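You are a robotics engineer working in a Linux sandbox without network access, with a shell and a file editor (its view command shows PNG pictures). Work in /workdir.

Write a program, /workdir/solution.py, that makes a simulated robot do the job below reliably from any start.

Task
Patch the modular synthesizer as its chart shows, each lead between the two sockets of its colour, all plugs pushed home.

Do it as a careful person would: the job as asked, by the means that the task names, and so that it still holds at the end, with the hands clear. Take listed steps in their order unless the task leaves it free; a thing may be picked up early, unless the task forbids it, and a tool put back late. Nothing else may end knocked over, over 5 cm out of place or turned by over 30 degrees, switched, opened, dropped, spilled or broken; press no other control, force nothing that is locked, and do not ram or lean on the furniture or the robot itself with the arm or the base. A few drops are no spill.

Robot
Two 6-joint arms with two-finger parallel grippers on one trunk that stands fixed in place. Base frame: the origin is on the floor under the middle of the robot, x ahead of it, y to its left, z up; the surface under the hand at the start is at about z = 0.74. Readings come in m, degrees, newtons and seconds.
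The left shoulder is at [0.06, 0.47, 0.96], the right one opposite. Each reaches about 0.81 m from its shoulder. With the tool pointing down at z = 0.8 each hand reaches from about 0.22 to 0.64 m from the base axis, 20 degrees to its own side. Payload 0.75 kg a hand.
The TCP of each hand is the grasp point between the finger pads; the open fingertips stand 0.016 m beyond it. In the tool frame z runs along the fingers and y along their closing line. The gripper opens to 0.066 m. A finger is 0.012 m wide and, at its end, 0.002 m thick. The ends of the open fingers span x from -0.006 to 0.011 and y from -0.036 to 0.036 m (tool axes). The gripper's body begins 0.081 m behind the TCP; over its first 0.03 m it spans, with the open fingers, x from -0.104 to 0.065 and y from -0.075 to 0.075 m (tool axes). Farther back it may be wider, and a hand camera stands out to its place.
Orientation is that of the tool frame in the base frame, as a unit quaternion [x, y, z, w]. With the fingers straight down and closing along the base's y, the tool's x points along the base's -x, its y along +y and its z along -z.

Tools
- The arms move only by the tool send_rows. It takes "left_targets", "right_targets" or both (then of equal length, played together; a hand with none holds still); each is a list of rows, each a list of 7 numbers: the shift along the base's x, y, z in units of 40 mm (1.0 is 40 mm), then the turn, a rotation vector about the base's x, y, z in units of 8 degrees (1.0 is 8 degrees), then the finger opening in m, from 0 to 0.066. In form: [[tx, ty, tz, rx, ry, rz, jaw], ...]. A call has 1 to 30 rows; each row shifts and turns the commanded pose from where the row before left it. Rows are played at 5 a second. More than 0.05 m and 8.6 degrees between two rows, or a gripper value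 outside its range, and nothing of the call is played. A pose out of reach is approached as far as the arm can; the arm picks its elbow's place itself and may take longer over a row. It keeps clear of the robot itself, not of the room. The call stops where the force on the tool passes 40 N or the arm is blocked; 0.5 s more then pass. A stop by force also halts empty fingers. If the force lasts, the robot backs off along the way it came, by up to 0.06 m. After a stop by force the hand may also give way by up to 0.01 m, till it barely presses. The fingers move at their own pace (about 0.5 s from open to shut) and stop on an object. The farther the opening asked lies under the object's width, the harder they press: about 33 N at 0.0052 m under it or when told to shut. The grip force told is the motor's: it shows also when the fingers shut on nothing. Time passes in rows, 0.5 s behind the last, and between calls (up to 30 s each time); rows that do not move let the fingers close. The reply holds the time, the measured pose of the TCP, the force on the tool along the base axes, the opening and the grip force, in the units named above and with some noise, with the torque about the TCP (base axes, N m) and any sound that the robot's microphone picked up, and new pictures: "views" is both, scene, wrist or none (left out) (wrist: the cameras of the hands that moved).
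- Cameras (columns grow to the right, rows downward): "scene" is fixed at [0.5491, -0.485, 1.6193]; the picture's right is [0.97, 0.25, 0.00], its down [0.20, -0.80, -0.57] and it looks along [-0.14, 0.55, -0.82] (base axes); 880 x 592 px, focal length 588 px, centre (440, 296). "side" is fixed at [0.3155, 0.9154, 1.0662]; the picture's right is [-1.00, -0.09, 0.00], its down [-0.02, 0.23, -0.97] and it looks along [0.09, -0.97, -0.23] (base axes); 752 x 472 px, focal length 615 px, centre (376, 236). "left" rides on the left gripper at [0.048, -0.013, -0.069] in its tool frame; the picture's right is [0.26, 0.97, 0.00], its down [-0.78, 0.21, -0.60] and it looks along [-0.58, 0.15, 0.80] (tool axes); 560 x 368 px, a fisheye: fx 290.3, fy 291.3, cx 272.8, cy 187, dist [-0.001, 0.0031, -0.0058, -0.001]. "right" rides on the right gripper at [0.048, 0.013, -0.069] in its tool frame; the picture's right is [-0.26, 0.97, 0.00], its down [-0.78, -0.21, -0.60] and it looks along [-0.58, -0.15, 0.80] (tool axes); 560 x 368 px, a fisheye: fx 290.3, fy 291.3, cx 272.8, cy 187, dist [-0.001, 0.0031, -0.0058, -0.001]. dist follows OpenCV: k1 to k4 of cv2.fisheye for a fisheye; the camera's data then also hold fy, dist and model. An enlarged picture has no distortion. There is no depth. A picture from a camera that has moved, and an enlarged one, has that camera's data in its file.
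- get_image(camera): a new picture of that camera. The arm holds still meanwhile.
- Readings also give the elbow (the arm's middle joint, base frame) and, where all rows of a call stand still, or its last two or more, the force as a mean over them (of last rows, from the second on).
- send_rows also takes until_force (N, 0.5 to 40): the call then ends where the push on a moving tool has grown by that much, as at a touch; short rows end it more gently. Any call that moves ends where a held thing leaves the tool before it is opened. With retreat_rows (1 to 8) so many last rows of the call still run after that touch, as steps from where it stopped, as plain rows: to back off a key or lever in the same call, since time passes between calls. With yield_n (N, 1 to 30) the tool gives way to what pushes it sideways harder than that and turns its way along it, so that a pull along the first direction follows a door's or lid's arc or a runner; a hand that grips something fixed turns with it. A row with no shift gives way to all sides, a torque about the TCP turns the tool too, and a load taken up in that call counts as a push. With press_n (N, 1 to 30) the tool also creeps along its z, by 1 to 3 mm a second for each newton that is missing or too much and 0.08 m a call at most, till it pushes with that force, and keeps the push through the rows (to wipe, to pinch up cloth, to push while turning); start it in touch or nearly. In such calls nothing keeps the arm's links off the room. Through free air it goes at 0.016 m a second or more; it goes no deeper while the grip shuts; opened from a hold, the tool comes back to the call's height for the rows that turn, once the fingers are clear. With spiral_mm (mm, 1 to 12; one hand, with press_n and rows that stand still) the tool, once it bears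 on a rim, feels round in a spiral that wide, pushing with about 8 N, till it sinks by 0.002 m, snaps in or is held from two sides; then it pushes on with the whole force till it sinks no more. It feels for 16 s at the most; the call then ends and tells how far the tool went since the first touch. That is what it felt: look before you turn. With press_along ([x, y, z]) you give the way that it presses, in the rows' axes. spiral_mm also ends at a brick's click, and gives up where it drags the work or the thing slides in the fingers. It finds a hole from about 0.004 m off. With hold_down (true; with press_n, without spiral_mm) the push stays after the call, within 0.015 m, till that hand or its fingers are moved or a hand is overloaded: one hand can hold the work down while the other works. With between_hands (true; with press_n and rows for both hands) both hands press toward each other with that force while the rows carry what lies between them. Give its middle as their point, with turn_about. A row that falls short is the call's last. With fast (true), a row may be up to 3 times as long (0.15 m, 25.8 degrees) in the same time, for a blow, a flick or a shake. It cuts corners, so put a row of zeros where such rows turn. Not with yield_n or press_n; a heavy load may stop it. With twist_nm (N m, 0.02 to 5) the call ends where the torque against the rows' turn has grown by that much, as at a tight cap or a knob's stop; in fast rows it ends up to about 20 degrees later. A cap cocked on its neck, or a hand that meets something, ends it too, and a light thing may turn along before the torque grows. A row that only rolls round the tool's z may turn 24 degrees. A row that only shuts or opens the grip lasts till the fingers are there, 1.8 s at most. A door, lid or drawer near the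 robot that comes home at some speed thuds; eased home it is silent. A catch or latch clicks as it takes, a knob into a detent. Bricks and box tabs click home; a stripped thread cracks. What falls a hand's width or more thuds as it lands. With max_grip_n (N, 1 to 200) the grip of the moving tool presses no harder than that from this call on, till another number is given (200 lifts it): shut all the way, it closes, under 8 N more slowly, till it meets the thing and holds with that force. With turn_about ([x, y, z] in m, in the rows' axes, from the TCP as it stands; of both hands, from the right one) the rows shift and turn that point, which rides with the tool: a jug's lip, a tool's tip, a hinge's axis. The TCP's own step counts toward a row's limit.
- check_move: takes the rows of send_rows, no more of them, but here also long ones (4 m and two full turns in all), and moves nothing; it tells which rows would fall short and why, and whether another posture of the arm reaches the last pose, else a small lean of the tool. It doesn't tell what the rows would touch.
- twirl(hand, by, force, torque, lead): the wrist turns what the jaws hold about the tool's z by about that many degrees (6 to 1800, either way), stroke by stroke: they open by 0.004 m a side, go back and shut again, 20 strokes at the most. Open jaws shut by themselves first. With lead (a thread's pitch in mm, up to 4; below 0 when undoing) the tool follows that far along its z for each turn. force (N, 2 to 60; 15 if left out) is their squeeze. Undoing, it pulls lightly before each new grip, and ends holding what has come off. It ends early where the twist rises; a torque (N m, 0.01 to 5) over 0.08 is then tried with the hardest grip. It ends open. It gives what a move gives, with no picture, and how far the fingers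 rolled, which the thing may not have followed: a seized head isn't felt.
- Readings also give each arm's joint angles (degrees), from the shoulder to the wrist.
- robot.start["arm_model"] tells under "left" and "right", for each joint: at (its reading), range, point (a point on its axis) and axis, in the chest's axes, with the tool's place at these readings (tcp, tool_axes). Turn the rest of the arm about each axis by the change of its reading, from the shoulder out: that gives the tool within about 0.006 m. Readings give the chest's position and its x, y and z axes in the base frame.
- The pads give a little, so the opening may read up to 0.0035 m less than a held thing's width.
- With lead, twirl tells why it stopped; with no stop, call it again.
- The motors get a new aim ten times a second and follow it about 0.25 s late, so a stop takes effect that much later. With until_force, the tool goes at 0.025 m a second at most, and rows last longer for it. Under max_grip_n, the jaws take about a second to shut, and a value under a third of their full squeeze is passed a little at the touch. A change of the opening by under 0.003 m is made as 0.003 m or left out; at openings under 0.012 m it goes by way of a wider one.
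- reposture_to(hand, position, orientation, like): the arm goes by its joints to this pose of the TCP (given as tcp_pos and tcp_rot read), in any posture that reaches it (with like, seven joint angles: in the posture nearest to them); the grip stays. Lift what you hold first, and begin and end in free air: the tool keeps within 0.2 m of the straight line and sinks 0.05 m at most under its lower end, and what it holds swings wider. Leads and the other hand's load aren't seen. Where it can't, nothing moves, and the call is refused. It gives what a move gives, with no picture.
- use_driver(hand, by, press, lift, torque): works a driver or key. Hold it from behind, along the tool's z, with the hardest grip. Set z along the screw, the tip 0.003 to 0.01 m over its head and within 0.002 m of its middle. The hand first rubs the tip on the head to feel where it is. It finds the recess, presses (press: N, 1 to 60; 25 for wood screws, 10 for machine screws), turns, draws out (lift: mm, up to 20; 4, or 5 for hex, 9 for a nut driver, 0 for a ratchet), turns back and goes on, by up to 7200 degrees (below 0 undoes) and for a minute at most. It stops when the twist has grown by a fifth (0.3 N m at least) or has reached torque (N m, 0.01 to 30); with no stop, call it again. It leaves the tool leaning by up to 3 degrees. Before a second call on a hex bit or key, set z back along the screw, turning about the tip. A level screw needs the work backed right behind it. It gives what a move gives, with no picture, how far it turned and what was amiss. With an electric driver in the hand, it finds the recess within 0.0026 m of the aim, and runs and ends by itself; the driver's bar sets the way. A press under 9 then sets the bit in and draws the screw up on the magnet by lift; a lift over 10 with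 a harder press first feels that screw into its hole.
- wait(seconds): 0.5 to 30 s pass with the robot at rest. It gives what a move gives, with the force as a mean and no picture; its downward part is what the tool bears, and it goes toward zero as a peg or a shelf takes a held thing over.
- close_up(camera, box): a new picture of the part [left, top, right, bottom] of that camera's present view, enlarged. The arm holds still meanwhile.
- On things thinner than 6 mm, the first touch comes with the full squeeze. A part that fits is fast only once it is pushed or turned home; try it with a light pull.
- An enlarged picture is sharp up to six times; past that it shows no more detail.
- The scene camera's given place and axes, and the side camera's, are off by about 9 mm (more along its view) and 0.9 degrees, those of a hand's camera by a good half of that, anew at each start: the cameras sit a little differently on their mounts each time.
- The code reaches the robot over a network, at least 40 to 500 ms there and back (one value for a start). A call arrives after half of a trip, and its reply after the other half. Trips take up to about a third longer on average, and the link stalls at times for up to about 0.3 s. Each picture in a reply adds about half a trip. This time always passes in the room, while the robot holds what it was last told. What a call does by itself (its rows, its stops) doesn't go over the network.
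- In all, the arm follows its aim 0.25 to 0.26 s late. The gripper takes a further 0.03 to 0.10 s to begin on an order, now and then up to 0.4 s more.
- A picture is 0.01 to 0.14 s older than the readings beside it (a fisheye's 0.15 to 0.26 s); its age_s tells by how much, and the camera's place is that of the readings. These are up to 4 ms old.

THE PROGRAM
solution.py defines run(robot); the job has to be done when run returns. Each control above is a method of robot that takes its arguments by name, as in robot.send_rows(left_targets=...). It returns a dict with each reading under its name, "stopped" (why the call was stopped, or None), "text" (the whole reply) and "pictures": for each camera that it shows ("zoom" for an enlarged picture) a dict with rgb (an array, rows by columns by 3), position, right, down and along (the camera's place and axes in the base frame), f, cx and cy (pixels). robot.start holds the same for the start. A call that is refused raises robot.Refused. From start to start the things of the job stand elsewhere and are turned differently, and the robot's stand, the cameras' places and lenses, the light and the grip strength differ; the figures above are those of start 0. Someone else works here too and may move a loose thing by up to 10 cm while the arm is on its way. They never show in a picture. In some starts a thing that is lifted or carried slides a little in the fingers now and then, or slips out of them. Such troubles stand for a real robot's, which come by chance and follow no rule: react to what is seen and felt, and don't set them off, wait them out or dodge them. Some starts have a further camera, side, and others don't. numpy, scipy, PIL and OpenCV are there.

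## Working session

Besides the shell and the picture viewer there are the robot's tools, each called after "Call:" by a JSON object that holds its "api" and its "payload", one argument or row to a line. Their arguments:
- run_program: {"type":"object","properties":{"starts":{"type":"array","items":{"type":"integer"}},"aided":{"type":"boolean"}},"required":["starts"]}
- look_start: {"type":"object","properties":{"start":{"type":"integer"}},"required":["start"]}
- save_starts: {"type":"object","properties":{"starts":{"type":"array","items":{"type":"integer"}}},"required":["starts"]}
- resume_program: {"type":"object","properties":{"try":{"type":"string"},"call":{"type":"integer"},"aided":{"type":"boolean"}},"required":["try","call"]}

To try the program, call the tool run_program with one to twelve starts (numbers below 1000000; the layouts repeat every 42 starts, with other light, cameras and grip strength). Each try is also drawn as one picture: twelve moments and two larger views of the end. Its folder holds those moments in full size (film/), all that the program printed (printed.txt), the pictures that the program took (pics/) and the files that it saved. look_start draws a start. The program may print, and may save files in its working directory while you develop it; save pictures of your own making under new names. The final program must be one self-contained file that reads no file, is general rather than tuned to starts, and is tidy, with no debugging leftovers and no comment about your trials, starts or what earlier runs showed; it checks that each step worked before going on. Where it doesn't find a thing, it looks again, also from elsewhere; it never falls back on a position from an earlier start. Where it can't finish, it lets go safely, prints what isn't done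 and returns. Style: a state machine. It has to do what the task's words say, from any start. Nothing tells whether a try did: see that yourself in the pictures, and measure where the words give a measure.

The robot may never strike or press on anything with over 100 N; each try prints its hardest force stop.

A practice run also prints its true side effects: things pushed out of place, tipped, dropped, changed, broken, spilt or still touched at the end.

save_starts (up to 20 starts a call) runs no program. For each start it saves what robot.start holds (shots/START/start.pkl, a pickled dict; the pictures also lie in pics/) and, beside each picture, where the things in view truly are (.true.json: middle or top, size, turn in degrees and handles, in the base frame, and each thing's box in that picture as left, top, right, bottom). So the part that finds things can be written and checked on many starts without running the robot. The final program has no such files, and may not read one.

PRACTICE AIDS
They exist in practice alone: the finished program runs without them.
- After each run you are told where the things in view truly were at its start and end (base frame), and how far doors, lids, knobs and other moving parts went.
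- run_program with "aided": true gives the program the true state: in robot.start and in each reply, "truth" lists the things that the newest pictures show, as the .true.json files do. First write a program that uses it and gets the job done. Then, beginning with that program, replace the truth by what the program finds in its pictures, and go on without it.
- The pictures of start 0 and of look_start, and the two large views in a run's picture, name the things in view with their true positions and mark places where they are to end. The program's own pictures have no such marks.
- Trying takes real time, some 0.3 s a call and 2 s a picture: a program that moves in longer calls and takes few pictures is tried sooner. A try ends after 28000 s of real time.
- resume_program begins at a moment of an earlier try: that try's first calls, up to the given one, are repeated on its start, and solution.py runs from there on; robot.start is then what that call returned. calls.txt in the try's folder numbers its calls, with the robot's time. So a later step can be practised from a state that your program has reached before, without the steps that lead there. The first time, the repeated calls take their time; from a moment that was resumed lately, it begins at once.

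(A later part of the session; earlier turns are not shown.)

```bash
cd /workdir && cat src/a_base.py src/b_arm.py src/c_motion.py
```

```text
import functools
import itertools
import math

import cv2
import numpy as np
from scipy import ndimage
from scipy.optimize import least_squares
from scipy.spatial.transform import Rotation

HANDS = ("left", "right")
SIDE = {"left": 1, "right": -1}
OTHER = {"left": "right", "right": "left"}
UP = np.array([0.0, 0.0, 1.0])
CHANCE = np.random.default_rng(1)


def vec(*values):
    return np.array(values, float)


def norm(v):
    return float(np.linalg.norm(v))


def length(v):
    return np.linalg.norm(v, axis=-1)


def over(x):
    return np.maximum(x, 0)


def ramp(x, low, high):
    return np.clip((x - low) / (high - low), 0, 1)


def unit(v):
    return v / np.maximum(np.linalg.norm(v, axis=-1, keepdims=True), 1e-12)


def turn(rotvec):
    return Rotation.from_rotvec(rotvec).as_matrix()


def rotvec_of(matrix):
    return Rotation.from_matrix(matrix).as_rotvec()


def rot_about(axis, angle):
    """Rotation matrices about one coordinate axis, for an angle or an array of angles."""
    i, j = (axis + 1) % 3, (axis + 2) % 3
    matrix = np.zeros(np.shape(angle) + (3, 3))
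    matrix[..., axis, axis] = 1
    matrix[..., i, i] = matrix[..., j, j] = np.cos(angle)
    matrix[..., j, i] = np.sin(angle)
    matrix[..., i, j] = -matrix[..., j, i]
    return matrix


rot_x, rot_y, rot_z = (functools.partial(rot_about, axis) for axis in range(3))


def turn_onto(a, b):
    """The smallest rotation that takes direction a to direction b."""
    axis = np.cross(a, b)
    return turn(unit(axis) * math.atan2(norm(axis), a @ b))


def degrees_between(a, b):
    return math.degrees(math.atan2(norm(np.cross(a, b)), a @ b))


def compass(heading):
    return vec(math.cos(math.radians(heading)), math.sin(math.radians(heading)), 0)


def heading_of(v):
    return math.degrees(math.atan2(v[1], v[0]))


def tool(heading, tilt=0.0):
    """Tool axes with the fingers tilted from straight down toward the heading, the camera behind."""
    return rot_z(np.radians(heading)) @ rot_y(math.pi - np.radians(tilt))


class Pose:
    """A rigid frame, or an array of them: origin p and axes R."""

    def __init__(self, p, R):
        self.p, self.R = np.array(p, float), np.array(R, float)

    def __matmul__(self, other):
        return Pose(self.p + (self.R @ other.p[..., None])[..., 0], self.R @ other.R)

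    def __getitem__(self, index):
        return Pose(self.p[index], self.R[index])

    @property
    def z(self):
        return self.R[..., 2]

    def inverse(self):
        back = np.swapaxes(self.R, -1, -2)
        return Pose(-(back @ self.p[..., None])[..., 0], back)

    def ahead(self, distance):
        """The same frame moved along its own z."""
        return Pose(self.p + np.asarray(distance)[..., None] * self.z, self.R)

    def world(self, points):
        return np.asarray(points) @ self.R.T + self.p

    def spread(self, points):
        """A list of points placed in each of an array of frames."""
        return points @ np.swapaxes(self.R, -1, -2) + self.p[..., None, :]

    def local(self, points):
        return (np.asarray(points) - self.p) @ self.R

    def shifted(self, by):
        return Pose(self.p + by, self.R)

    def toward(self, other, part):
        return Pose(self.p + part * (other.p - self.p), turn(part * rotvec_of(other.R @ self.R.T)) @ self.R)

    def gap(self, other):
        """Distance in m and angle in degrees to another pose."""
        return norm(other.p - self.p), math.degrees(norm(rotvec_of(other.R @ self.R.T)))


class Camera:
    """One picture with the geometry of the camera that took it."""

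    def __init__(self, picture):
        u, _, vt = np.linalg.svd(np.array([picture["right"], picture["down"], picture["along"]], float).T)
        self.pose = Pose(picture["position"], u @ vt)
        self.focal = vec(picture["f"], picture.get("fy", picture["f"]))
        self.centre = vec(picture["cx"], picture["cy"])
        self.dist = picture["dist"] if picture.get("model") == "fisheye" else None
        self.rgb = np.ascontiguousarray(picture["rgb"])

    def project(self, points):
        c = self.pose.local(points)
        if self.dist is None:
            scale = 1 / np.maximum(c[..., 2], 1e-4)
        else:
            radius = np.hypot(c[..., 0], c[..., 1]) + 1e-12
            angle = np.arctan2(radius, c[..., 2])
            scale = angle * np.polyval([*self.dist[::-1], 1], angle ** 2) / radius
        return c[..., :2] * scale[..., None] * self.focal + self.centre

    def rays(self, pixels):
        """View directions of the pixels of an undistorted picture."""
        xy = (np.asarray(pixels, float) - self.centre) / self.focal
        return unit(np.concatenate([xy, np.ones_like(xy[..., :1])], -1)) @ self.pose.R.T

    def sees(self, points, margin=2):
        uv = self.project(points)
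        return np.all((uv > margin) & (uv < vec(*self.rgb.shape[1::-1]) - 1 - margin), -1)

    def sample(self, image, points):
        return pixels_at(image, self.project(points))


def pixels_at(image, uv):
    """Interpolated values of an image at any array of pixel positions, zero outside it."""
    flat = np.clip(uv.reshape(-1, 2), -9, 9999).astype(np.float32)
    padded = np.pad(flat, ((0, -len(flat) % 1024), (0, 0))).reshape(-1, 1024, 2)
    values = cv2.remap(image, padded, None, cv2.INTER_LINEAR).reshape(-1, *image.shape[2:])
    return values[:len(flat)].reshape(*uv.shape[:-1], *image.shape[2:])


def plane_points(pose, half_x, half_y, step):
    xs = np.arange(-round(half_x / step), round(half_x / step) + 1) * step
    ys = np.arange(-round(half_y / step), round(half_y / step) + 1) * step
    return pose.p + xs[:, None, None] * pose.R[:, 0] + ys[None, :, None] * pose.R[:, 1]
class Arm:
    """Closed-form kinematics of one arm, for single postures or arrays of them."""

    UPPER, OFFSET, FORE, HAND = 0.3, 0.0595, 0.3, 0.2
    REAL_JOINTS = [0, 1, 3, 4, 5, 6]

    def __init__(self, start, name):
        model = start["arm_model"][name]
        self.shoulder = np.array(model["point"][1]) + start["chest position"]
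        self.low, self.high = np.radians(model["range"])[self.REAL_JOINTS].T
        self.low[2], self.low[4] = math.radians(10), math.radians(8)  # elbow and wrist stay bent to one side
        self.sign = -SIDE[name]

    def links(self, q):
        """The elbow, the wrist and the tool's pose at these joint angles."""
        q = np.moveaxis(q, -1, 0)
        upper = rot_z(self.sign * q[0]) @ rot_y(q[1])
        fore = upper @ rot_y(q[2])
        axes = fore @ rot_z(self.sign * q[3]) @ rot_y(q[4]) @ rot_z(self.sign * q[5])
        elbow = self.shoulder + upper @ vec(self.OFFSET, 0, self.UPPER)
        wrist = elbow + self.FORE * fore[..., 2]
        return elbow, wrist, Pose(wrist, axes).ahead(self.HAND)

    def forward(self, q):
        return self.links(q)[2]

    def posture(self, pose):
        """The joint angles for a pose. Out of reach, the elbow's angle goes on falling below its limit."""
        reach = pose.ahead(-self.HAND).p - self.shoulder
        upper, distance = math.hypot(self.UPPER, self.OFFSET), length(reach)
        swing = np.arctan2(reach[..., 1], reach[..., 0])
        crank = math.atan2(self.OFFSET, self.UPPER)
        bend = np.arccos(np.clip((distance ** 2 - upper ** 2 - self.FORE ** 2) / (2 * upper * self.FORE), -1, 1))
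        lift = (np.arctan2(length(reach[..., :2]), reach[..., 2]) - crank
                - np.arctan2(self.FORE * np.sin(bend), upper + self.FORE * np.cos(bend)))
        W = np.swapaxes(rot_z(swing) @ rot_y(lift + bend + crank), -1, -2) @ pose.R
        return np.stack([self.sign * swing, lift, bend + crank - 10 * over(distance - upper - self.FORE),
                         self.sign * np.arctan2(W[..., 1, 2], W[..., 0, 2]), np.arccos(np.clip(W[..., 2, 2], -1, 1)),
                         self.sign * np.arctan2(W[..., 2, 1], -W[..., 2, 0])], -1)

    def strain(self, q, margin=14):
        """By how many degrees the joints come nearer to their limits than the margin."""
        return over(margin - np.degrees(np.minimum(q - self.low, self.high - q))).sum(-1)
OPEN = 0.066


class Setback(Exception):
    """A step did not work; the state machine looks again and recovers."""


class Hand:
    """One arm with its readings, the slack in its joints and the plug that it holds."""

    DEAD_BAND = np.radians([0.17, 0.76, 0.42, 0.18, 0.2, 0.2])
    BREAKAWAY = np.radians([0.09, 0.13, 0.14, 0.22, 0.25, 0.25])

    def __init__(self, start, name):
        self.name, self.arm = name, Arm(start, name)
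        self.offsets, self.slack, self.lens_shift = np.zeros(6), np.zeros(6), np.zeros(3)
        self.gains = np.ones(3, np.float32)
        self.jaw = OPEN
        self.hold, self.held = None, None
        self.read(start)
        self.fisheye = Camera(start["pictures"][name])
        self.mount = self.pose.inverse() @ self.fisheye.pose

    def read(self, reply):
        self.width = reply[self.name + "_width"]
        self.force = np.array(reply[self.name + "_contact_force"])
        self.locate(Pose(reply[self.name + "_tcp_pos"], Rotation.from_quat(reply[self.name + "_tcp_rot"]).as_matrix()))

    def locate(self, told):
        """Take the tool's pose as the motors tell it, and correct it by the joints' offsets."""
        self.q = self.arm.posture(told) + self.offsets
        self.pose = self.arm.forward(self.q)

    @property
    def eye(self):
        return self.pose @ self.mount.shifted(self.lens_shift)

    @property
    def plug(self):
        return self.pose @ self.held

    def rows(self, path):
        """Rows that lead along the joint path; they cross each joint's dead band where it reverses."""
        slacks, slack = [self.slack], np.zeros(6)
        for change in np.diff([self.q, *path], axis=0):
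            slack = np.clip(slack + change / self.BREAKAWAY, -1, 1)
            slacks.append(slack)
        aims = self.arm.forward(np.array([self.q, *path]) - self.offsets + np.array(slacks) * self.DEAD_BAND)
        turns = rotvec_of(aims.R[1:] @ np.swapaxes(aims.R[:-1], 1, 2))
        return np.c_[np.diff(aims.p, axis=0) / 0.04, np.degrees(turns) / 8, np.full(len(path), self.jaw)], slack

    def note_slack(self, before, goal, slack):
        """Work out where in its dead band each joint has come to rest."""
        moved = self.q - before
        left_over = slack + (goal - self.q) / self.DEAD_BAND
        if np.abs(moved).max() > math.radians(8):
            self.slack = slack
        else:
            trust = np.where(np.abs(moved) > self.BREAKAWAY, 0.55, 0.2)
            self.slack = left_over + trust * (np.clip(moved / self.BREAKAWAY, -1, 1) - left_over)


def eased(count):
    """Parts of a way for so many rows, with a gentle start and end."""
    t = np.arange(1, count + 1) / count
    return t if count < 4 else t - 0.8 * np.sin(math.tau * t) / math.tau


def straight(hand, goal):
    """The joint route on which the tool goes straight to the goal."""
    distance, angle = hand.pose.gap(goal)
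    parts = np.linspace(0, 1, 2 + int(max(distance / 0.015, angle / 4)))
    route = np.array([hand.arm.posture(hand.pose.toward(goal, part)) for part in parts])
    strain = hand.arm.strain(route, margin=3)
    if strain.max() > strain[0] + 0.5 or np.abs(np.diff(route, axis=0)).max() > 0.8:
        raise Setback(f"the {hand.name} hand cannot reach its aim")
    return route


class Rig:
    """Both arms and their cameras."""

    def __init__(self, robot):
        self.robot = robot
        self.hands = {name: Hand(robot.start, name) for name in HANDS}
        self.reply = robot.start

    def take(self, reply):
        self.reply = reply
        for hand in self.hands.values():
            hand.read(reply)

    def wait(self, seconds):
        self.take(self.robot.wait(seconds=seconds))

    def play(self, paths, **options):
        """Send joint paths of equal length as one call; return why it stopped, or None."""
        plans = {hand: (hand.q, *hand.rows(path)) for hand, path in paths.items()}
        longest = np.max([np.maximum(np.linalg.norm(rows[:, :3], axis=1) / 1.24,
                                     np.linalg.norm(rows[:, 3:6], axis=1) / 1.07)
                          for _, rows, _ in plans.values()], axis=0)
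        pieces = np.ceil(longest + 1e-9).astype(int)
        targets = {}
        for hand, (_, rows, _) in plans.items():
            rows[:, :6] /= pieces[:, None]
            targets[hand.name + "_targets"] = np.repeat(rows, pieces, axis=0).tolist() + [[0] * 6 + [hand.jaw]] * 2
        for first in range(0, pieces.sum() + 2, 30):
            self.take(self.robot.send_rows(**{key: rows[first:first + 30] for key, rows in targets.items()}, **options))
            if self.reply["stopped"]:
                break
        for hand, (before, _, slack) in plans.items():
            hand.note_slack(before, paths[hand][-1], slack)
            if self.reply["stopped"]:
                hand.slack = np.zeros(6)
        return self.reply["stopped"]

    def follow(self, routes, speed=1.0, **options):
        """Go along joint routes together, at an eased pace; return why it stopped, or None."""
        marks = {}
        for hand, route in routes.items():
            poses = hand.arm.forward(route)
            gaps = np.array([poses[i].gap(poses[i + 1]) for i in range(len(route) - 1)]) / (0.024, 4.4)
            swings = np.degrees(np.abs(np.diff(route, axis=0)).max(1)) / 7
            marks[hand] = np.r_[0, np.cumsum(np.maximum(gaps.max(1), swings) + 1e-6)] / speed
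        total = math.ceil(max(mark[-1] for mark in marks.values()))
        legs = math.ceil(total / 26)
        for leg in range(legs):
            parts = (leg + eased(math.ceil(total / legs))) / legs
            paths = {hand: np.array([np.interp(parts * marks[hand][-1], marks[hand], joint) for joint in route.T]).T
                     for hand, route in routes.items()}
            stopped = self.play(paths, **options)
            if stopped:
                return stopped
        return None

    def go(self, hand, goal, speed=1.0, within=None, **options):
        """Move one tool straight to a pose; with `within`, correct till it is that near."""
        for _ in range(4 if within else 1):
            stopped = self.follow({hand: straight(hand, goal)}, speed, **options)
            distance, angle = hand.pose.gap(goal)
            if stopped or not within or (distance < within and angle < 1.2):
                return stopped
        return None

    def grip(self, hand, opening, rows=1):
        hand.jaw = opening
        self.take(self.robot.send_rows(**{hand.name + "_targets": [[0] * 6 + [opening]] * rows}))

    def picture(self, hand, box):
        """An enlarged picture of a part of the hand's view, with the camera at its corrected place."""
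        camera = Camera(self.robot.close_up(camera=hand.name, box=[int(edge) for edge in box])["pictures"]["zoom"])
        hand.locate(camera.pose @ hand.mount.inverse())
        camera.pose = hand.eye
        return camera

    def look(self, hand, point, radius):
        """An enlarged picture of what lies within a radius of a point."""
        hand.fisheye.pose = hand.eye
        height, width = hand.fisheye.rgb.shape[:2]
        half = np.clip(hand.fisheye.focal[0] * math.atan2(radius, norm(point - hand.eye.p)), 45, 200)
        u, v = np.clip(hand.fisheye.project(point), 10, (width - 10, height - 10))
        return self.picture(hand, [max(u - half, 0), max(v - half, 0), min(u + half, width), min(v + half, height)])
```

```bash
cd /workdir && cat src/e_sight.py src/f_plug.py src/g_panel.py
```

```text
# Finger shape in the tool frame; widths and thickness grow with the distance from the tip.
FINGER_X, FINGER_TIP = 0.003, 0.016
FINGER_HALF, FINGER_FLARE = 0.005, 0.218
FINGER_THICK, FINGER_WEDGE, FINGER_SPLAY = 0.0013, 0.413, 0.042


def behind_fingers(hand, eye, points, margin=0.0008):
    """Which of the points the hand's own fingers hide from the eye."""
    start, ends = hand.pose.local(eye), hand.pose.local(points)
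    half, inner = FINGER_HALF + FINGER_FLARE * FINGER_TIP + margin, hand.width / 2
    hidden = np.zeros(ends.shape[:-1], bool)
    for side in (1, -1):
        normals = np.array([(0, -side, 0), (0, side, FINGER_WEDGE), (1, 0, FINGER_FLARE), (-1, 0, FINGER_FLARE), (0, 0, 1)])
        limits = vec(margin - inner, inner + FINGER_THICK + FINGER_WEDGE * FINGER_TIP + margin,
                     half + FINGER_X, half - FINGER_X, FINGER_TIP + margin)
        rates = (ends - start) @ normals.T + 1e-12
        crossings = (limits - normals @ start) / rates
        enter = np.where(rates < 0, crossings, 0).max(-1)
        hidden |= enter < np.minimum(np.where(rates > 0, crossings, 1).min(-1), 0.985)
    return hidden


class Edges:
    """The edges in a picture, and the means to lay a model's outline on them."""

    def __init__(self, camera):
        self.camera = camera
        image = cv2.GaussianBlur(np.sqrt(camera.rgb.astype(np.float32) + 6), (0, 0), 0.9)
        slope = (cv2.Sobel(image, -1, 1, 0) + 1j * cv2.Sobel(image, -1, 0, 1)) / 8
        square = (slope ** 2).mean(2)
        self.squares = cv2.GaussianBlur(np.dstack([square.real, square.imag]).astype(np.float32), (0, 0), 0.7)
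        self.grain = max(0.02, 1.5 * float(np.median(np.sqrt(length(self.squares)))))

    def pull(self, axes, points, tangents, shown, pivot, stiffness, so_far, reach):
        """One step that lays outlines on their likeliest edges within `reach` pixels, and each point's support.

        The step is a shift and a turn about the pivot, in the given axes; the outlines may be many.
        """
        uv = self.camera.project(points)
        along = self.camera.project(points + 1e-4 * tangents) - uv
        normal = unit(along[..., ::-1] * (1, -1))
        steps = np.arange(-reach - 1, reach + 2)
        squares = pixels_at(self.squares, uv[..., None, :] + normal[..., None, :] * steps[:, None])
        doubled = np.stack([normal[..., 0] ** 2 - normal[..., 1] ** 2, 2 * normal[..., 0] * normal[..., 1]], -1)
        strength = np.sqrt(over(3 * (squares * doubled[..., None, :]).sum(-1) - 2 * length(squares)))
        before, middle, after = strength[..., :-2], strength[..., 1:-1], strength[..., 2:]
        places = steps[1:-1] + np.clip(0.5 * (before - after) / np.minimum(before - 2 * middle + after, -1e-6), -0.5, 0.5)
        weights = ((middle > before) & (middle >= after) & np.asarray(shown)[..., None]) * over(1 - self.grain / (middle + 1e-9)) ** 2
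        axes = axes.T[:, None, None]
        motions = np.concatenate([np.broadcast_to(axes, (3, *points.shape)), np.cross(axes, points - pivot[..., None, :])])
        effects = np.moveaxis(((self.camera.project(points + 1e-5 * motions) - uv) * normal).sum(-1), 0, -1) / 1e-5
        step = np.zeros_like(so_far)
        for spread in np.maximum(np.geomspace(reach / 2, reach / 5, 3), 0.8):
            odds = weights * np.exp(-0.5 * ((places - effects @ step[..., None]) / spread) ** 2)
            total = odds.sum(-1) + 1e-9
            tug = np.swapaxes(effects * (total / (total + 0.15))[..., None], -1, -2) / (4 * spread ** 2)
            aims = (odds * places).sum(-1) / total
            step = np.linalg.solve(tug @ effects + stiffness, tug @ aims[..., None] - stiffness @ so_far[..., None])[..., 0]
        return step, odds.max(-1)


def nudged(pose, step, pivot):
    """A pose shifted, and turned about a pivot, by a step in its own axes."""
    centre = Pose(pivot, pose.R)
    return centre @ Pose(step[..., :3], turn(step[..., 3:])) @ centre.inverse() @ pose


def finger_outline(opening):
    """Points on the outline of both fingertips as the hand's camera sees them, with outward directions."""
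    def corner(side, edge, back, outer):
        thickness = FINGER_THICK + FINGER_WEDGE * back if outer else FINGER_SPLAY * back
        return vec(FINGER_X + edge * (FINGER_HALF + FINGER_FLARE * back),
                   side * (opening / 2 + thickness), FINGER_TIP - back)

    points, normals = [], []
    for side in (1, -1):
        for a, b, normal, count in (((1, 0, 0), (-1, 0, 0), (0, -side, 0), 6), ((-1, 0, 0), (-1, 0.025, 0), (0, -side, 0), 12),
                                    ((1, 0, 1), (1, 0.025, 1), (0.7, 0, 0.7), 14), ((1, 0, 0), (1, 0, 1), (0.7, 0, 0.7), 2)):
            parts = (np.arange(count)[:, None] + 0.5) / count
            points.extend(corner(side, *a) * (1 - parts) + corner(side, *b) * parts)
            normals += [normal] * count
    return np.array(points), np.array(normals, float)


def camera_offset(views):
    """How far a hand's camera truly sits from its given place (tool frame), and how well that fits.

    Each view is a picture of the dark fingertips against the table, with the tool's pose and opening.
    """
    images = [np.log(cv2.GaussianBlur(camera.rgb.max(2).astype(np.float32), (0, 0), 0.8) + 15) for camera, _, _ in views]
    shift = np.zeros(3)
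    for span, count, across in ((0.018, 25, 0.0012), (0.002, 9, 0.0005), (0.0008, 9, 0.0003), (0.0003, 7, 0.0002)):
        shifts = shift + np.array(list(itertools.product(np.linspace(-span, span, count), repeat=3)))
        merits = 0
        for image, (camera, pose, opening) in zip(images, views):
            points, normals = finger_outline(opening)
            outside, inside = (camera.sample(image, pose.world(points + k * across * normals - shifts[:, None]))
                               for k in (1, -1))
            merits = merits + np.clip(outside - inside, -0.8, 0.8).mean(1) / len(views)
        shift = shifts[merits.argmax()]
    return shift, merits.max()
# A plug's frame has its origin at the front of the barrel and its z toward the tip of the pin.
PIN_LENGTH, PIN_RADIUS, TIP_RADIUS = 0.030, 0.00315, 0.00175
BARREL_LENGTH, BARREL_RADIUS = 0.030, 0.007
CONE_LENGTH, CONE_RADII, CORD_RADIUS = 0.010, (0.0045, 0.003), 0.0022
PLUG_BACK = BARREL_LENGTH + CONE_LENGTH

TABLE_RGB = vec(118, 140, 112)
PALETTE = {"red": (190, 50, 40), "orange": (225, 120, 35), "yellow": (216, 190, 60), "pink": (230, 140, 165),
           "purple": (119, 70, 146), "blue": (52, 93, 160), "white": (234, 232, 218)}


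def chroma(rgb):
    """Colour as a complex number: its angle is the hue, its size the saturation."""
    r, g, b = np.moveaxis(np.asarray(rgb, np.float32), -1, 0)
    return ((r - g) + 1j * ((r + g) / 2 - b)) / (r + g + b + 12)


def likeness(rgb, colour):
    """From 0 to 1, how much each white-balanced pixel looks like the plastic of that colour."""
    seen, wanted, light = chroma(rgb), chroma(PALETTE[colour]), rgb.max(-1)
    if colour == "white":
        green = ramp(-seen.real, 0.045, 0.02)
        return (ramp(np.abs(seen - wanted - 0.02j), 0.13, 0.06) * green * ramp(light, 70, 170)).astype(np.float32)
    ratio = seen / wanted
    hue = ramp(np.abs(np.angle(ratio, deg=True)), *((19, 9) if colour in ("red", "orange", "yellow") else (36, 20)))
    saturation = ramp(np.abs(ratio), 0.3, 0.6) * ramp(np.abs(ratio), 2.5, 1.9)
    return (hue * saturation * ramp(light, 18, 45)).astype(np.float32)


def plug_pose(origin, axis, across=(0.6, 0.8, 0.01)):
    """A plug's frame with its y as near to `across` as the axis allows."""
    x = unit(np.cross(across, axis))
    return Pose(origin, np.c_[x, np.cross(unit(axis), x), unit(axis)])


def outline_table():
    """Where a plug can show edges: rows of place along it, radius, taper, and angle round it or side of a flank."""
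    taper = (CONE_RADII[0] - CONE_RADII[1]) / CONE_LENGTH
    flanks = [(s, PIN_RADIUS, 0) for s in np.linspace(0.002, PIN_LENGTH - 0.003, 10)]
    flanks += [(-s, BARREL_RADIUS, 0) for s in np.linspace(0.001, BARREL_LENGTH - 0.002, 13)]
    flanks += [(-BARREL_LENGTH - s, CONE_RADII[0] - taper * s, taper) for s in np.linspace(0.002, CONE_LENGTH - 0.001, 4)]
    rims = [(s, radius, 0, math.tau * (k + 0.5) / count) for s, radius, count in
            ((PIN_LENGTH, TIP_RADIUS, 8), (0, BARREL_RADIUS, 22), (0.0004 - BARREL_LENGTH, BARREL_RADIUS - 0.0003, 22)) for k in range(count)]
    table = np.array([(*flank, side) for flank in flanks for side in (1, -1)] + rims)
    return *table.T, np.arange(len(table)) < 2 * len(flanks)


OUTLINE = outline_table()


def plug_outline(plugs, eye):
    """Points on the edges of plugs as seen from the eye, the edges' directions, and which points the plug does not hide."""
    s, radius, taper, angle, flank = OUTLINE
    height = ((eye - plugs.p) * plugs.z).sum(-1, keepdims=True)
    facing = eye - plugs.p - height * plugs.z
    distance = length(facing)[..., None]
    axes = np.stack([facing / distance, np.cross(plugs.z, facing / distance), plugs.z], -2)
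    angle = np.where(flank, angle * np.arccos(np.clip((radius + taper * (height - s)) / distance, -0.9, 0.9)), angle)
    cos, sin = np.cos(angle), np.sin(angle)
    x, y = radius * cos, radius * sin
    tangents = np.stack([np.where(flank, taper * cos, -sin), np.where(flank, taper * sin, cos), flank + 0 * x], -1)
    nearest = (x * (x - distance) + y * y) / ((x - distance) ** 2 + y * y)
    shown = np.ones(x.shape, bool)
    for ends, girth in (((0, PIN_LENGTH - 0.002), PIN_RADIUS), ((0.001 - BARREL_LENGTH, 0), BARREL_RADIUS),
                        ((-PLUG_BACK - 0.01, -BARREL_LENGTH), CONE_RADII[1]), ((0, PIN_LENGTH), TIP_RADIUS)):
        enter, leave = np.sort([np.clip((end - s) / (height - s + 1e-9), 0, 1) for end in ends], axis=0)
        t = np.clip(nearest, enter, leave)
        shown &= (leave - enter < 1e-4) | (np.hypot(x + t * (distance - x), y - t * y) > girth - 0.00005)
    return plugs.p[..., None, :] + np.stack([x, y, s + 0 * x], -1) @ axes, tangents @ axes, shown


def plug_stencil(angle, step, slope=0.0):
    """Weights for a plug's coloured part (sum 1) and its surroundings (sum -1), centred on the barrel.

    The tip lies at `angle` from the first picture axis; `slope` is the sine of its lean along the view.
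    """
    n = int(0.036 / step)
    rows, columns = np.mgrid[-n:n + 1, -n:n + 1] * step
    along = rows * math.cos(angle) + columns * math.sin(angle)
    across = np.abs(columns * math.cos(angle) - rows * math.sin(angle))
    shortening = math.sqrt(1 - slope ** 2)
    half = BARREL_LENGTH / 2 * shortening + abs(slope) * np.sqrt(np.maximum(BARREL_RADIUS ** 2 - across ** 2, 0))
    tail = -along / shortening - BARREL_LENGTH / 2
    barrel = np.maximum(across - BARREL_RADIUS, np.abs(along) - half)
    cone = np.maximum(across - np.interp(tail, (0, CONE_LENGTH), CONE_RADII), np.maximum(-tail, tail - 0.018))
    outside = np.minimum(barrel, cone)
    inner = ramp(outside, step / 2, -step / 2) * np.where(barrel < 0, 1, 1.5)
    outer = ramp(outside, 0, step) * ramp(outside, 0.005, 0.004) * (tail < 0.016) * np.where(along > half, 2, 1)
    return (inner / inner.sum() - outer / outer.sum()).astype(np.float32)


class Sight:
    """A picture from a hand's camera, prepared for finding plugs of one colour."""

    def __init__(self, camera, hand, colour):
        self.camera, self.hand, self.eye = camera, hand, camera.pose.p
        rgb = camera.rgb.astype(np.float32) * hand.gains
        self.like = likeness(cv2.GaussianBlur(rgb, (0, 0), 0.8), colour)
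        self.edges = Edges(camera)

    def visible(self, points):
        return self.camera.sees(points) & ~behind_fingers(self.hand, self.eye, points)

    def evidence(self, points):
        """Above zero where the colour shows, below where it does not, zero where the view is blocked."""
        return ((self.camera.sample(self.like, points) - 0.4) * self.visible(points)).astype(np.float32)

    def facing(self, plug):
        """The plane through the barrel that faces the camera, x toward the tip, and the plug's slope out of it."""
        middle = plug.world(vec(0, 0, -BARREL_LENGTH / 2))
        view = unit(middle - self.eye)
        across = unit(np.cross(view, plug.R[:, 2]))
        return Pose(middle, np.c_[np.cross(across, view), across, view]), float(np.clip(view @ plug.R[:, 2], -0.9, 0.9))

    def search(self, guess, reach, depth, swing):
        """Rough poses of plugs near a guess, best first: `reach` across the view, `depth` along it, `swing` in degrees."""
        plane, slope = self.facing(guess)
        step, distance, found = 0.0015, norm(plane.p - self.eye), []
        angles = np.radians(np.linspace(-swing, swing, 1 + 2 * math.ceil(swing / 11)))
        stencils = [plug_stencil(angle, step, slope) for angle in angles]
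        span = math.log(1 + depth / distance)
        for scale in np.exp(np.linspace(-span, span, 1 + 2 * math.ceil(span / 0.11))):
            layer = Pose(self.eye + scale * (plane.p - self.eye), plane.R)
            points = plane_points(layer, reach + 0.036, reach + 0.036, step)
            evidence, n = self.evidence(points), len(stencils[0]) // 2
            points = points[n:-n, n:-n]
            stray = 0.1 * np.sum((points - layer.p) ** 2, -1) / reach ** 2 + 0.04 * (math.log(scale) / span) ** 2
            for angle, stencil in zip(angles, stencils):
                merit = cv2.matchTemplate(evidence, stencil, cv2.TM_CCORR) - stray - 0.04 * (math.degrees(angle) / swing) ** 2
                found.append((merit.max(), points[np.unravel_index(merit.argmax(), merit.shape)], angle))
        poses = []
        for _, middle, angle in sorted(found, key=lambda entry: -entry[0]):
            axis = turn_onto(plane.R[:, 2], unit(middle - self.eye)) @ turn(angle * plane.R[:, 2]) @ guess.R[:, 2]
            poses.append(plug_pose(middle + BARREL_LENGTH / 2 * axis, axis))
        return poses

    def settle(self, guess, sigma, starts=()):
        """The plug whose outline lies best on the picture's edges, and its merit from about 0 to 1.

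        `sigma` tells how far it may be from the guess: along the plug's x, y, z, and in degrees about its x and y.
        """
        sigma, middle = np.r_[sigma[:3], np.radians(sigma[3:]), 1e-3], guess.ahead(-BARREL_LENGTH / 2)
        seeds = [np.r_[middle.local(start.ahead(-BARREL_LENGTH / 2).p), rotvec_of(turn_onto(UP, start.z @ guess.R))]
                 for start in starts or [guess]]
        scatter = np.minimum(sigma, vec(0.002, 0.002, 0.002, 0.2, 0.2, 0) if starts else sigma)
        steps = np.vstack([seeds, np.resize(seeds, (40, 6)) + CHANCE.normal(size=(40, 6)) * scatter])
        pixels_per_metre = self.camera.focal[0] / norm(middle.p - self.eye)
        for reach, keep in ((0.0025, 60), (0.0015, 16), (0.001, 8), (0.0006, 5), (0.0005, 1)):
            plugs = nudged(guess, steps, middle.p)
            points, tangents, shown = plug_outline(plugs, self.eye)
            shown &= self.visible(points)
            step, support = self.edges.pull(guess.R, points, tangents, shown, plugs.ahead(-BARREL_LENGTH / 2).p,
                                            np.diag(sigma ** -2), steps, max(3, round(reach * pixels_per_metre)))
            merits = (support - 0.2 * shown).sum(1) / 60 + 0.5 * self.colouring(plugs)
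            steps = steps + step
            order = np.argsort(0.01 * ((steps / sigma) ** 2).sum(1) - merits)[:keep]
            steps, merit = steps[order], float(merits[order[0]])
        return nudged(guess, steps[0], middle.p), merit

    def colouring(self, plugs):
        """How well the colour fills the barrels of plugs and stops around them, from about 0 to 1."""
        across = unit(np.cross(plugs.z, plugs.p - self.eye))
        inside = [(s, side) for s in np.linspace(-0.027, -0.003, 5) for side in (-0.0045, 0, 0.0045)]
        outside = [(s, side) for s in (-0.024, -0.015, -0.006, 0.014) for side in (-0.0095, 0.0095)] + [(0.014, 0), (0.022, 0)]
        means = [self.evidence(plugs.p[..., None, :] + np.array(spots) @ np.stack([plugs.z, across], -2)).mean(-1)
                 for spots in (inside, outside)]
        return means[0] - means[1]

    def find(self, guess, reach, depth=0.02, swing=20):
        """The plug near a guess, or None where the picture shows none."""
        spread = max(reach, depth) / 2
        plug, merit = self.settle(guess, vec(spread, spread, spread, swing / 2, swing / 2), self.search(guess, reach, depth, swing)[:6])
        self.merit = merit
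        return plug if merit > 0.45 and self.colouring(plug) > 0.15 else None

    def lying(self, height):
        """All plugs that lie at about this height, best first."""
        step, found = 0.0015, []
        middle = self.eye + self.camera.pose.z * (height - self.eye[2]) / self.camera.pose.z[2]
        points = plane_points(Pose(middle, np.eye(3)), 0.3, 0.3, step)
        evidence, angles = self.evidence(points), np.radians(np.arange(0, 360, 15))
        merits = np.array([cv2.filter2D(evidence, -1, plug_stencil(angle, step)) for angle in angles])
        best = merits.max(0)
        tops = np.argwhere((best > 0.42) & (best == cv2.dilate(best, np.ones((9, 9)))))
        for i, j in sorted(tops, key=lambda top: -best[tuple(top)])[:8]:
            axis = compass(math.degrees(angles[merits[:, i, j].argmax()]))
            rough = plug_pose(points[i, j] + BARREL_LENGTH / 2 * axis, axis, np.cross(UP, axis))
            plug, merit = self.settle(rough, vec(0.004, 0.004, 0.004, 10, 4), [rough])
            if merit > 0.45 and all(norm(plug.p - other.p) > 0.012 for _, other in found):
                found.append((merit, plug))
        return [plug for _, plug in sorted(found, key=lambda entry: -entry[0])]


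def white_balance(rgb):
    """Gains that give the green table top, which fills much of the picture, its known colour."""
    pixels = rgb[::4, ::4].reshape(-1, 3).astype(np.float32)
    table = pixels[(np.abs(chroma(pixels) - chroma(TABLE_RGB)) < 0.06) & (pixels[:, 1] > 70)]
    return (TABLE_RGB / np.median(table, axis=0) if len(table) > 500 else np.ones(3)).astype(np.float32)
# The panel's frame has its origin on the middle socket, x toward the knobs and z up.
TABLE_Z, PANEL_Z = 0.74, 0.81
COLUMN_PITCH, ROW_PITCH, RING_RADIUS, HOLE_RADIUS = 0.055, 0.05284, 0.008, 0.0037
SOCKETS = {(column, row): vec((1 - row) * ROW_PITCH, (2 - column) * COLUMN_PITCH, 0)
           for column in range(5) for row in range(3)}


def gray_of(camera):
    return cv2.cvtColor(camera.rgb, cv2.COLOR_RGB2GRAY)


def ring_response(gray, step):
    """How much each spot of a top view looks like the middle of a bright socket ring on the dark panel."""
    n = int(0.0115 / step)
    rows, columns = np.mgrid[-n:n + 1, -n:n + 1] * step
    radius, angle = np.hypot(rows, columns), np.arctan2(rows, columns)
    light, contrasts = np.log(gray.astype(np.float32) + 12), []
    for k in range(6):
        sector = np.cos(angle - k * math.pi / 3) > 0.8
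        ring, around = (((radius > low) & (radius < high) & sector).astype(np.float32)
                        for low, high in ((0.0045, 0.0076), (0.0086, 0.0114)))
        contrasts.append(cv2.filter2D(light, -1, ring / ring.sum() - around / around.sum()))
    return np.clip(np.mean(contrasts, 0) - np.std(contrasts, 0), 0, 1)


def summit(values):
    """The position, finer than a cell, and the height of a map's top; no height where it lies on the border."""
    i, j = np.unravel_index(values.argmax(), values.shape)
    if not (0 < i < values.shape[0] - 1 and 0 < j < values.shape[1] - 1):
        return vec(i, j), 0.0
    fine = [0.5 * (a - c) / min(a - 2 * b + c, -1e-9) for a, b, c in (values[i - 1:i + 2, j], values[i, j - 1:j + 2])]
    return vec(i, j) + fine, float(values[i, j])


def solve_pose(camera, pose, points, pixels, sway=0.03, lean=0.1):
    """The pose near a guess that puts its points on the pixels, and each point's miss in pixels."""
    def moved(x):
        return Pose(pose.p + x[:3], turn(x[3:]) @ pose.R)

    def misses(x):
        return np.r_[(camera.project(moved(x).world(points)) - pixels).ravel(), x[:3] / sway, x[3:] / lean]

    best = least_squares(misses, np.zeros(6), loss="soft_l1", x_scale=[1e-3] * 3 + [1e-2] * 3)
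    return moved(best.x), np.linalg.norm(best.fun[:-6].reshape(-1, 2), axis=1)


def find_rings(camera):
    """The panel's pose from a picture of all its sockets, and how many rings bear it out."""
    gray, step = gray_of(camera), 0.001
    points = plane_points(Pose((0.43, 0, PANEL_Z), np.eye(3)), 0.25, 0.4, step)
    votes = cv2.dilate(ring_response(camera.sample(gray, points), step), np.ones((9, 9)))
    votes, points = np.pad(np.minimum(votes, 0.45)[::3, ::3], 60), points[::3, ::3]
    grid, (height, width), best = np.array(list(SOCKETS.values())), points.shape[:2], -1
    for yaw, scale in itertools.product(np.radians(np.arange(-44, 45, 2)), np.linspace(0.92, 1.08, 5)):
        cells = 60 + np.round(grid @ rot_z(yaw).T * scale / (3 * step)).astype(int)
        tally = sum(votes[i:i + height, j:j + width] for i, j, _ in cells)
        if tally.max() > best:
            best, middle = tally.max(), points[np.unravel_index(tally.argmax(), tally.shape)]
            pose = Pose(camera.pose.p + (middle - camera.pose.p) / scale, rot_z(yaw))
    return fit_rings(camera, pose, grid, (0.012, 0.005, 0.003))


def fit_rings(camera, pose, sockets, reaches, least=6, lean=0.1):
    """The panel's pose near a guess, from the rings of these sockets, and how many of them bear it out."""
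    gray = gray_of(camera)
    for reach in reaches:
        found, pixels = [], []
        for socket in sockets:
            patch = plane_points(Pose(pose.world(socket), pose.R), reach + 0.012, reach + 0.012, 0.0005)
            place, strength = summit(ring_response(camera.sample(gray, patch), 0.0005)[24:-24, 24:-24])
            if strength > 0.12:
                found.append(socket)
                pixels.append(camera.project(pose.world(socket + np.r_[place * 0.0005 - reach, 0])))
        if len(found) < least:
            return pose, 0
        pose, misses = solve_pose(camera, pose, np.array(found), np.array(pixels), lean=lean)
    return pose, int((misses < 2).sum())


def behind_plug(plug, eye, points):
    """Which of the points a plug hides from the eye."""
    centres = plug.ahead(np.linspace(PIN_LENGTH, -PLUG_BACK, 18)).p - eye
    radii = np.where(np.arange(18) < 7, PIN_RADIUS + 0.001, BARREL_RADIUS + 0.0015)
    return (length(np.cross(unit(points - eye)[:, None], centres)) < radii).any(1)


def trace_rings(sight, panel, sockets, plugs, pivot):
    """The panel's pose from the edges of the rings in a near view, and how many rings' worth of edge bear it out."""
    spokes = np.array([compass(angle) for angle in range(0, 360, 18)])
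    rims = np.concatenate([SOCKETS[socket] + radius * spokes for socket in sockets for radius in (RING_RADIUS, HOLE_RADIUS)])
    shown = sight.visible(panel.world(rims))
    for plug in plugs:
        shown &= ~behind_plug(plug, sight.eye, panel.world(rims))
    if shown.sum() < 20:
        return panel, 0.0
    rims, tangents = rims[shown], np.resize(np.cross(UP, spokes), rims.shape)[shown] @ panel.R.T
    sigma, pixels_per_metre = vec(0.005, 0.005, 0.004, 0.012, 0.012, 0.02), sight.camera.focal[0] / norm(pivot - sight.eye)
    steps = np.array([(x, y, 0, 0, 0, 0) for x, y in itertools.product(np.linspace(-0.006, 0.006, 5), repeat=2)])
    for reach, keep in ((0.002, 6), (0.001, 2), (0.0006, 1)):
        points = nudged(panel, steps, pivot).spread(rims)
        step, support = sight.edges.pull(panel.R, points, tangents, True, pivot, np.diag(sigma ** -2), steps,
                                         max(3, round(reach * pixels_per_metre)))
        order = np.argsort(-support.sum(1))[:keep]
        steps, rings = (steps + step)[order], support[order[0]].sum() / 40
    return nudged(panel, steps[0], pivot), rings


def solve_offsets(views, hands):
    """Find the joints' offsets that make all views of the level panel agree; returns the panel's pose.

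    A view holds a hand, its joint readings and the panel's pose in its tool frame.
    """
    spread = np.tile((0.01, 0.015, 0.015, 0.04, 0.04, 0.04), len(hands))

    def panel_at(x):
        return Pose((x[0], x[1], PANEL_Z), rot_z(x[2]))

    def misses(x):
        panel, offsets, found = panel_at(x), x[3:].reshape(-1, 6), [x[3:] / spread]
        for hand, q, seen in views:
            there = hand.arm.forward(q + offsets[hands.index(hand)]) @ seen
            found += [(there.p - panel.p) / 0.0015, rotvec_of(there.R @ panel.R.T) / 0.005]
        return np.concatenate(found)

    best = least_squares(misses, np.r_[0.43, np.zeros(2 + len(spread))], loss="soft_l1", f_scale=2).x
    for hand, offsets in zip(hands, best[3:].reshape(-1, 6)):
        hand.q, hand.offsets = hand.q + offsets - hand.offsets, offsets
        hand.pose = hand.arm.forward(hand.q)
    return panel_at(best)
```

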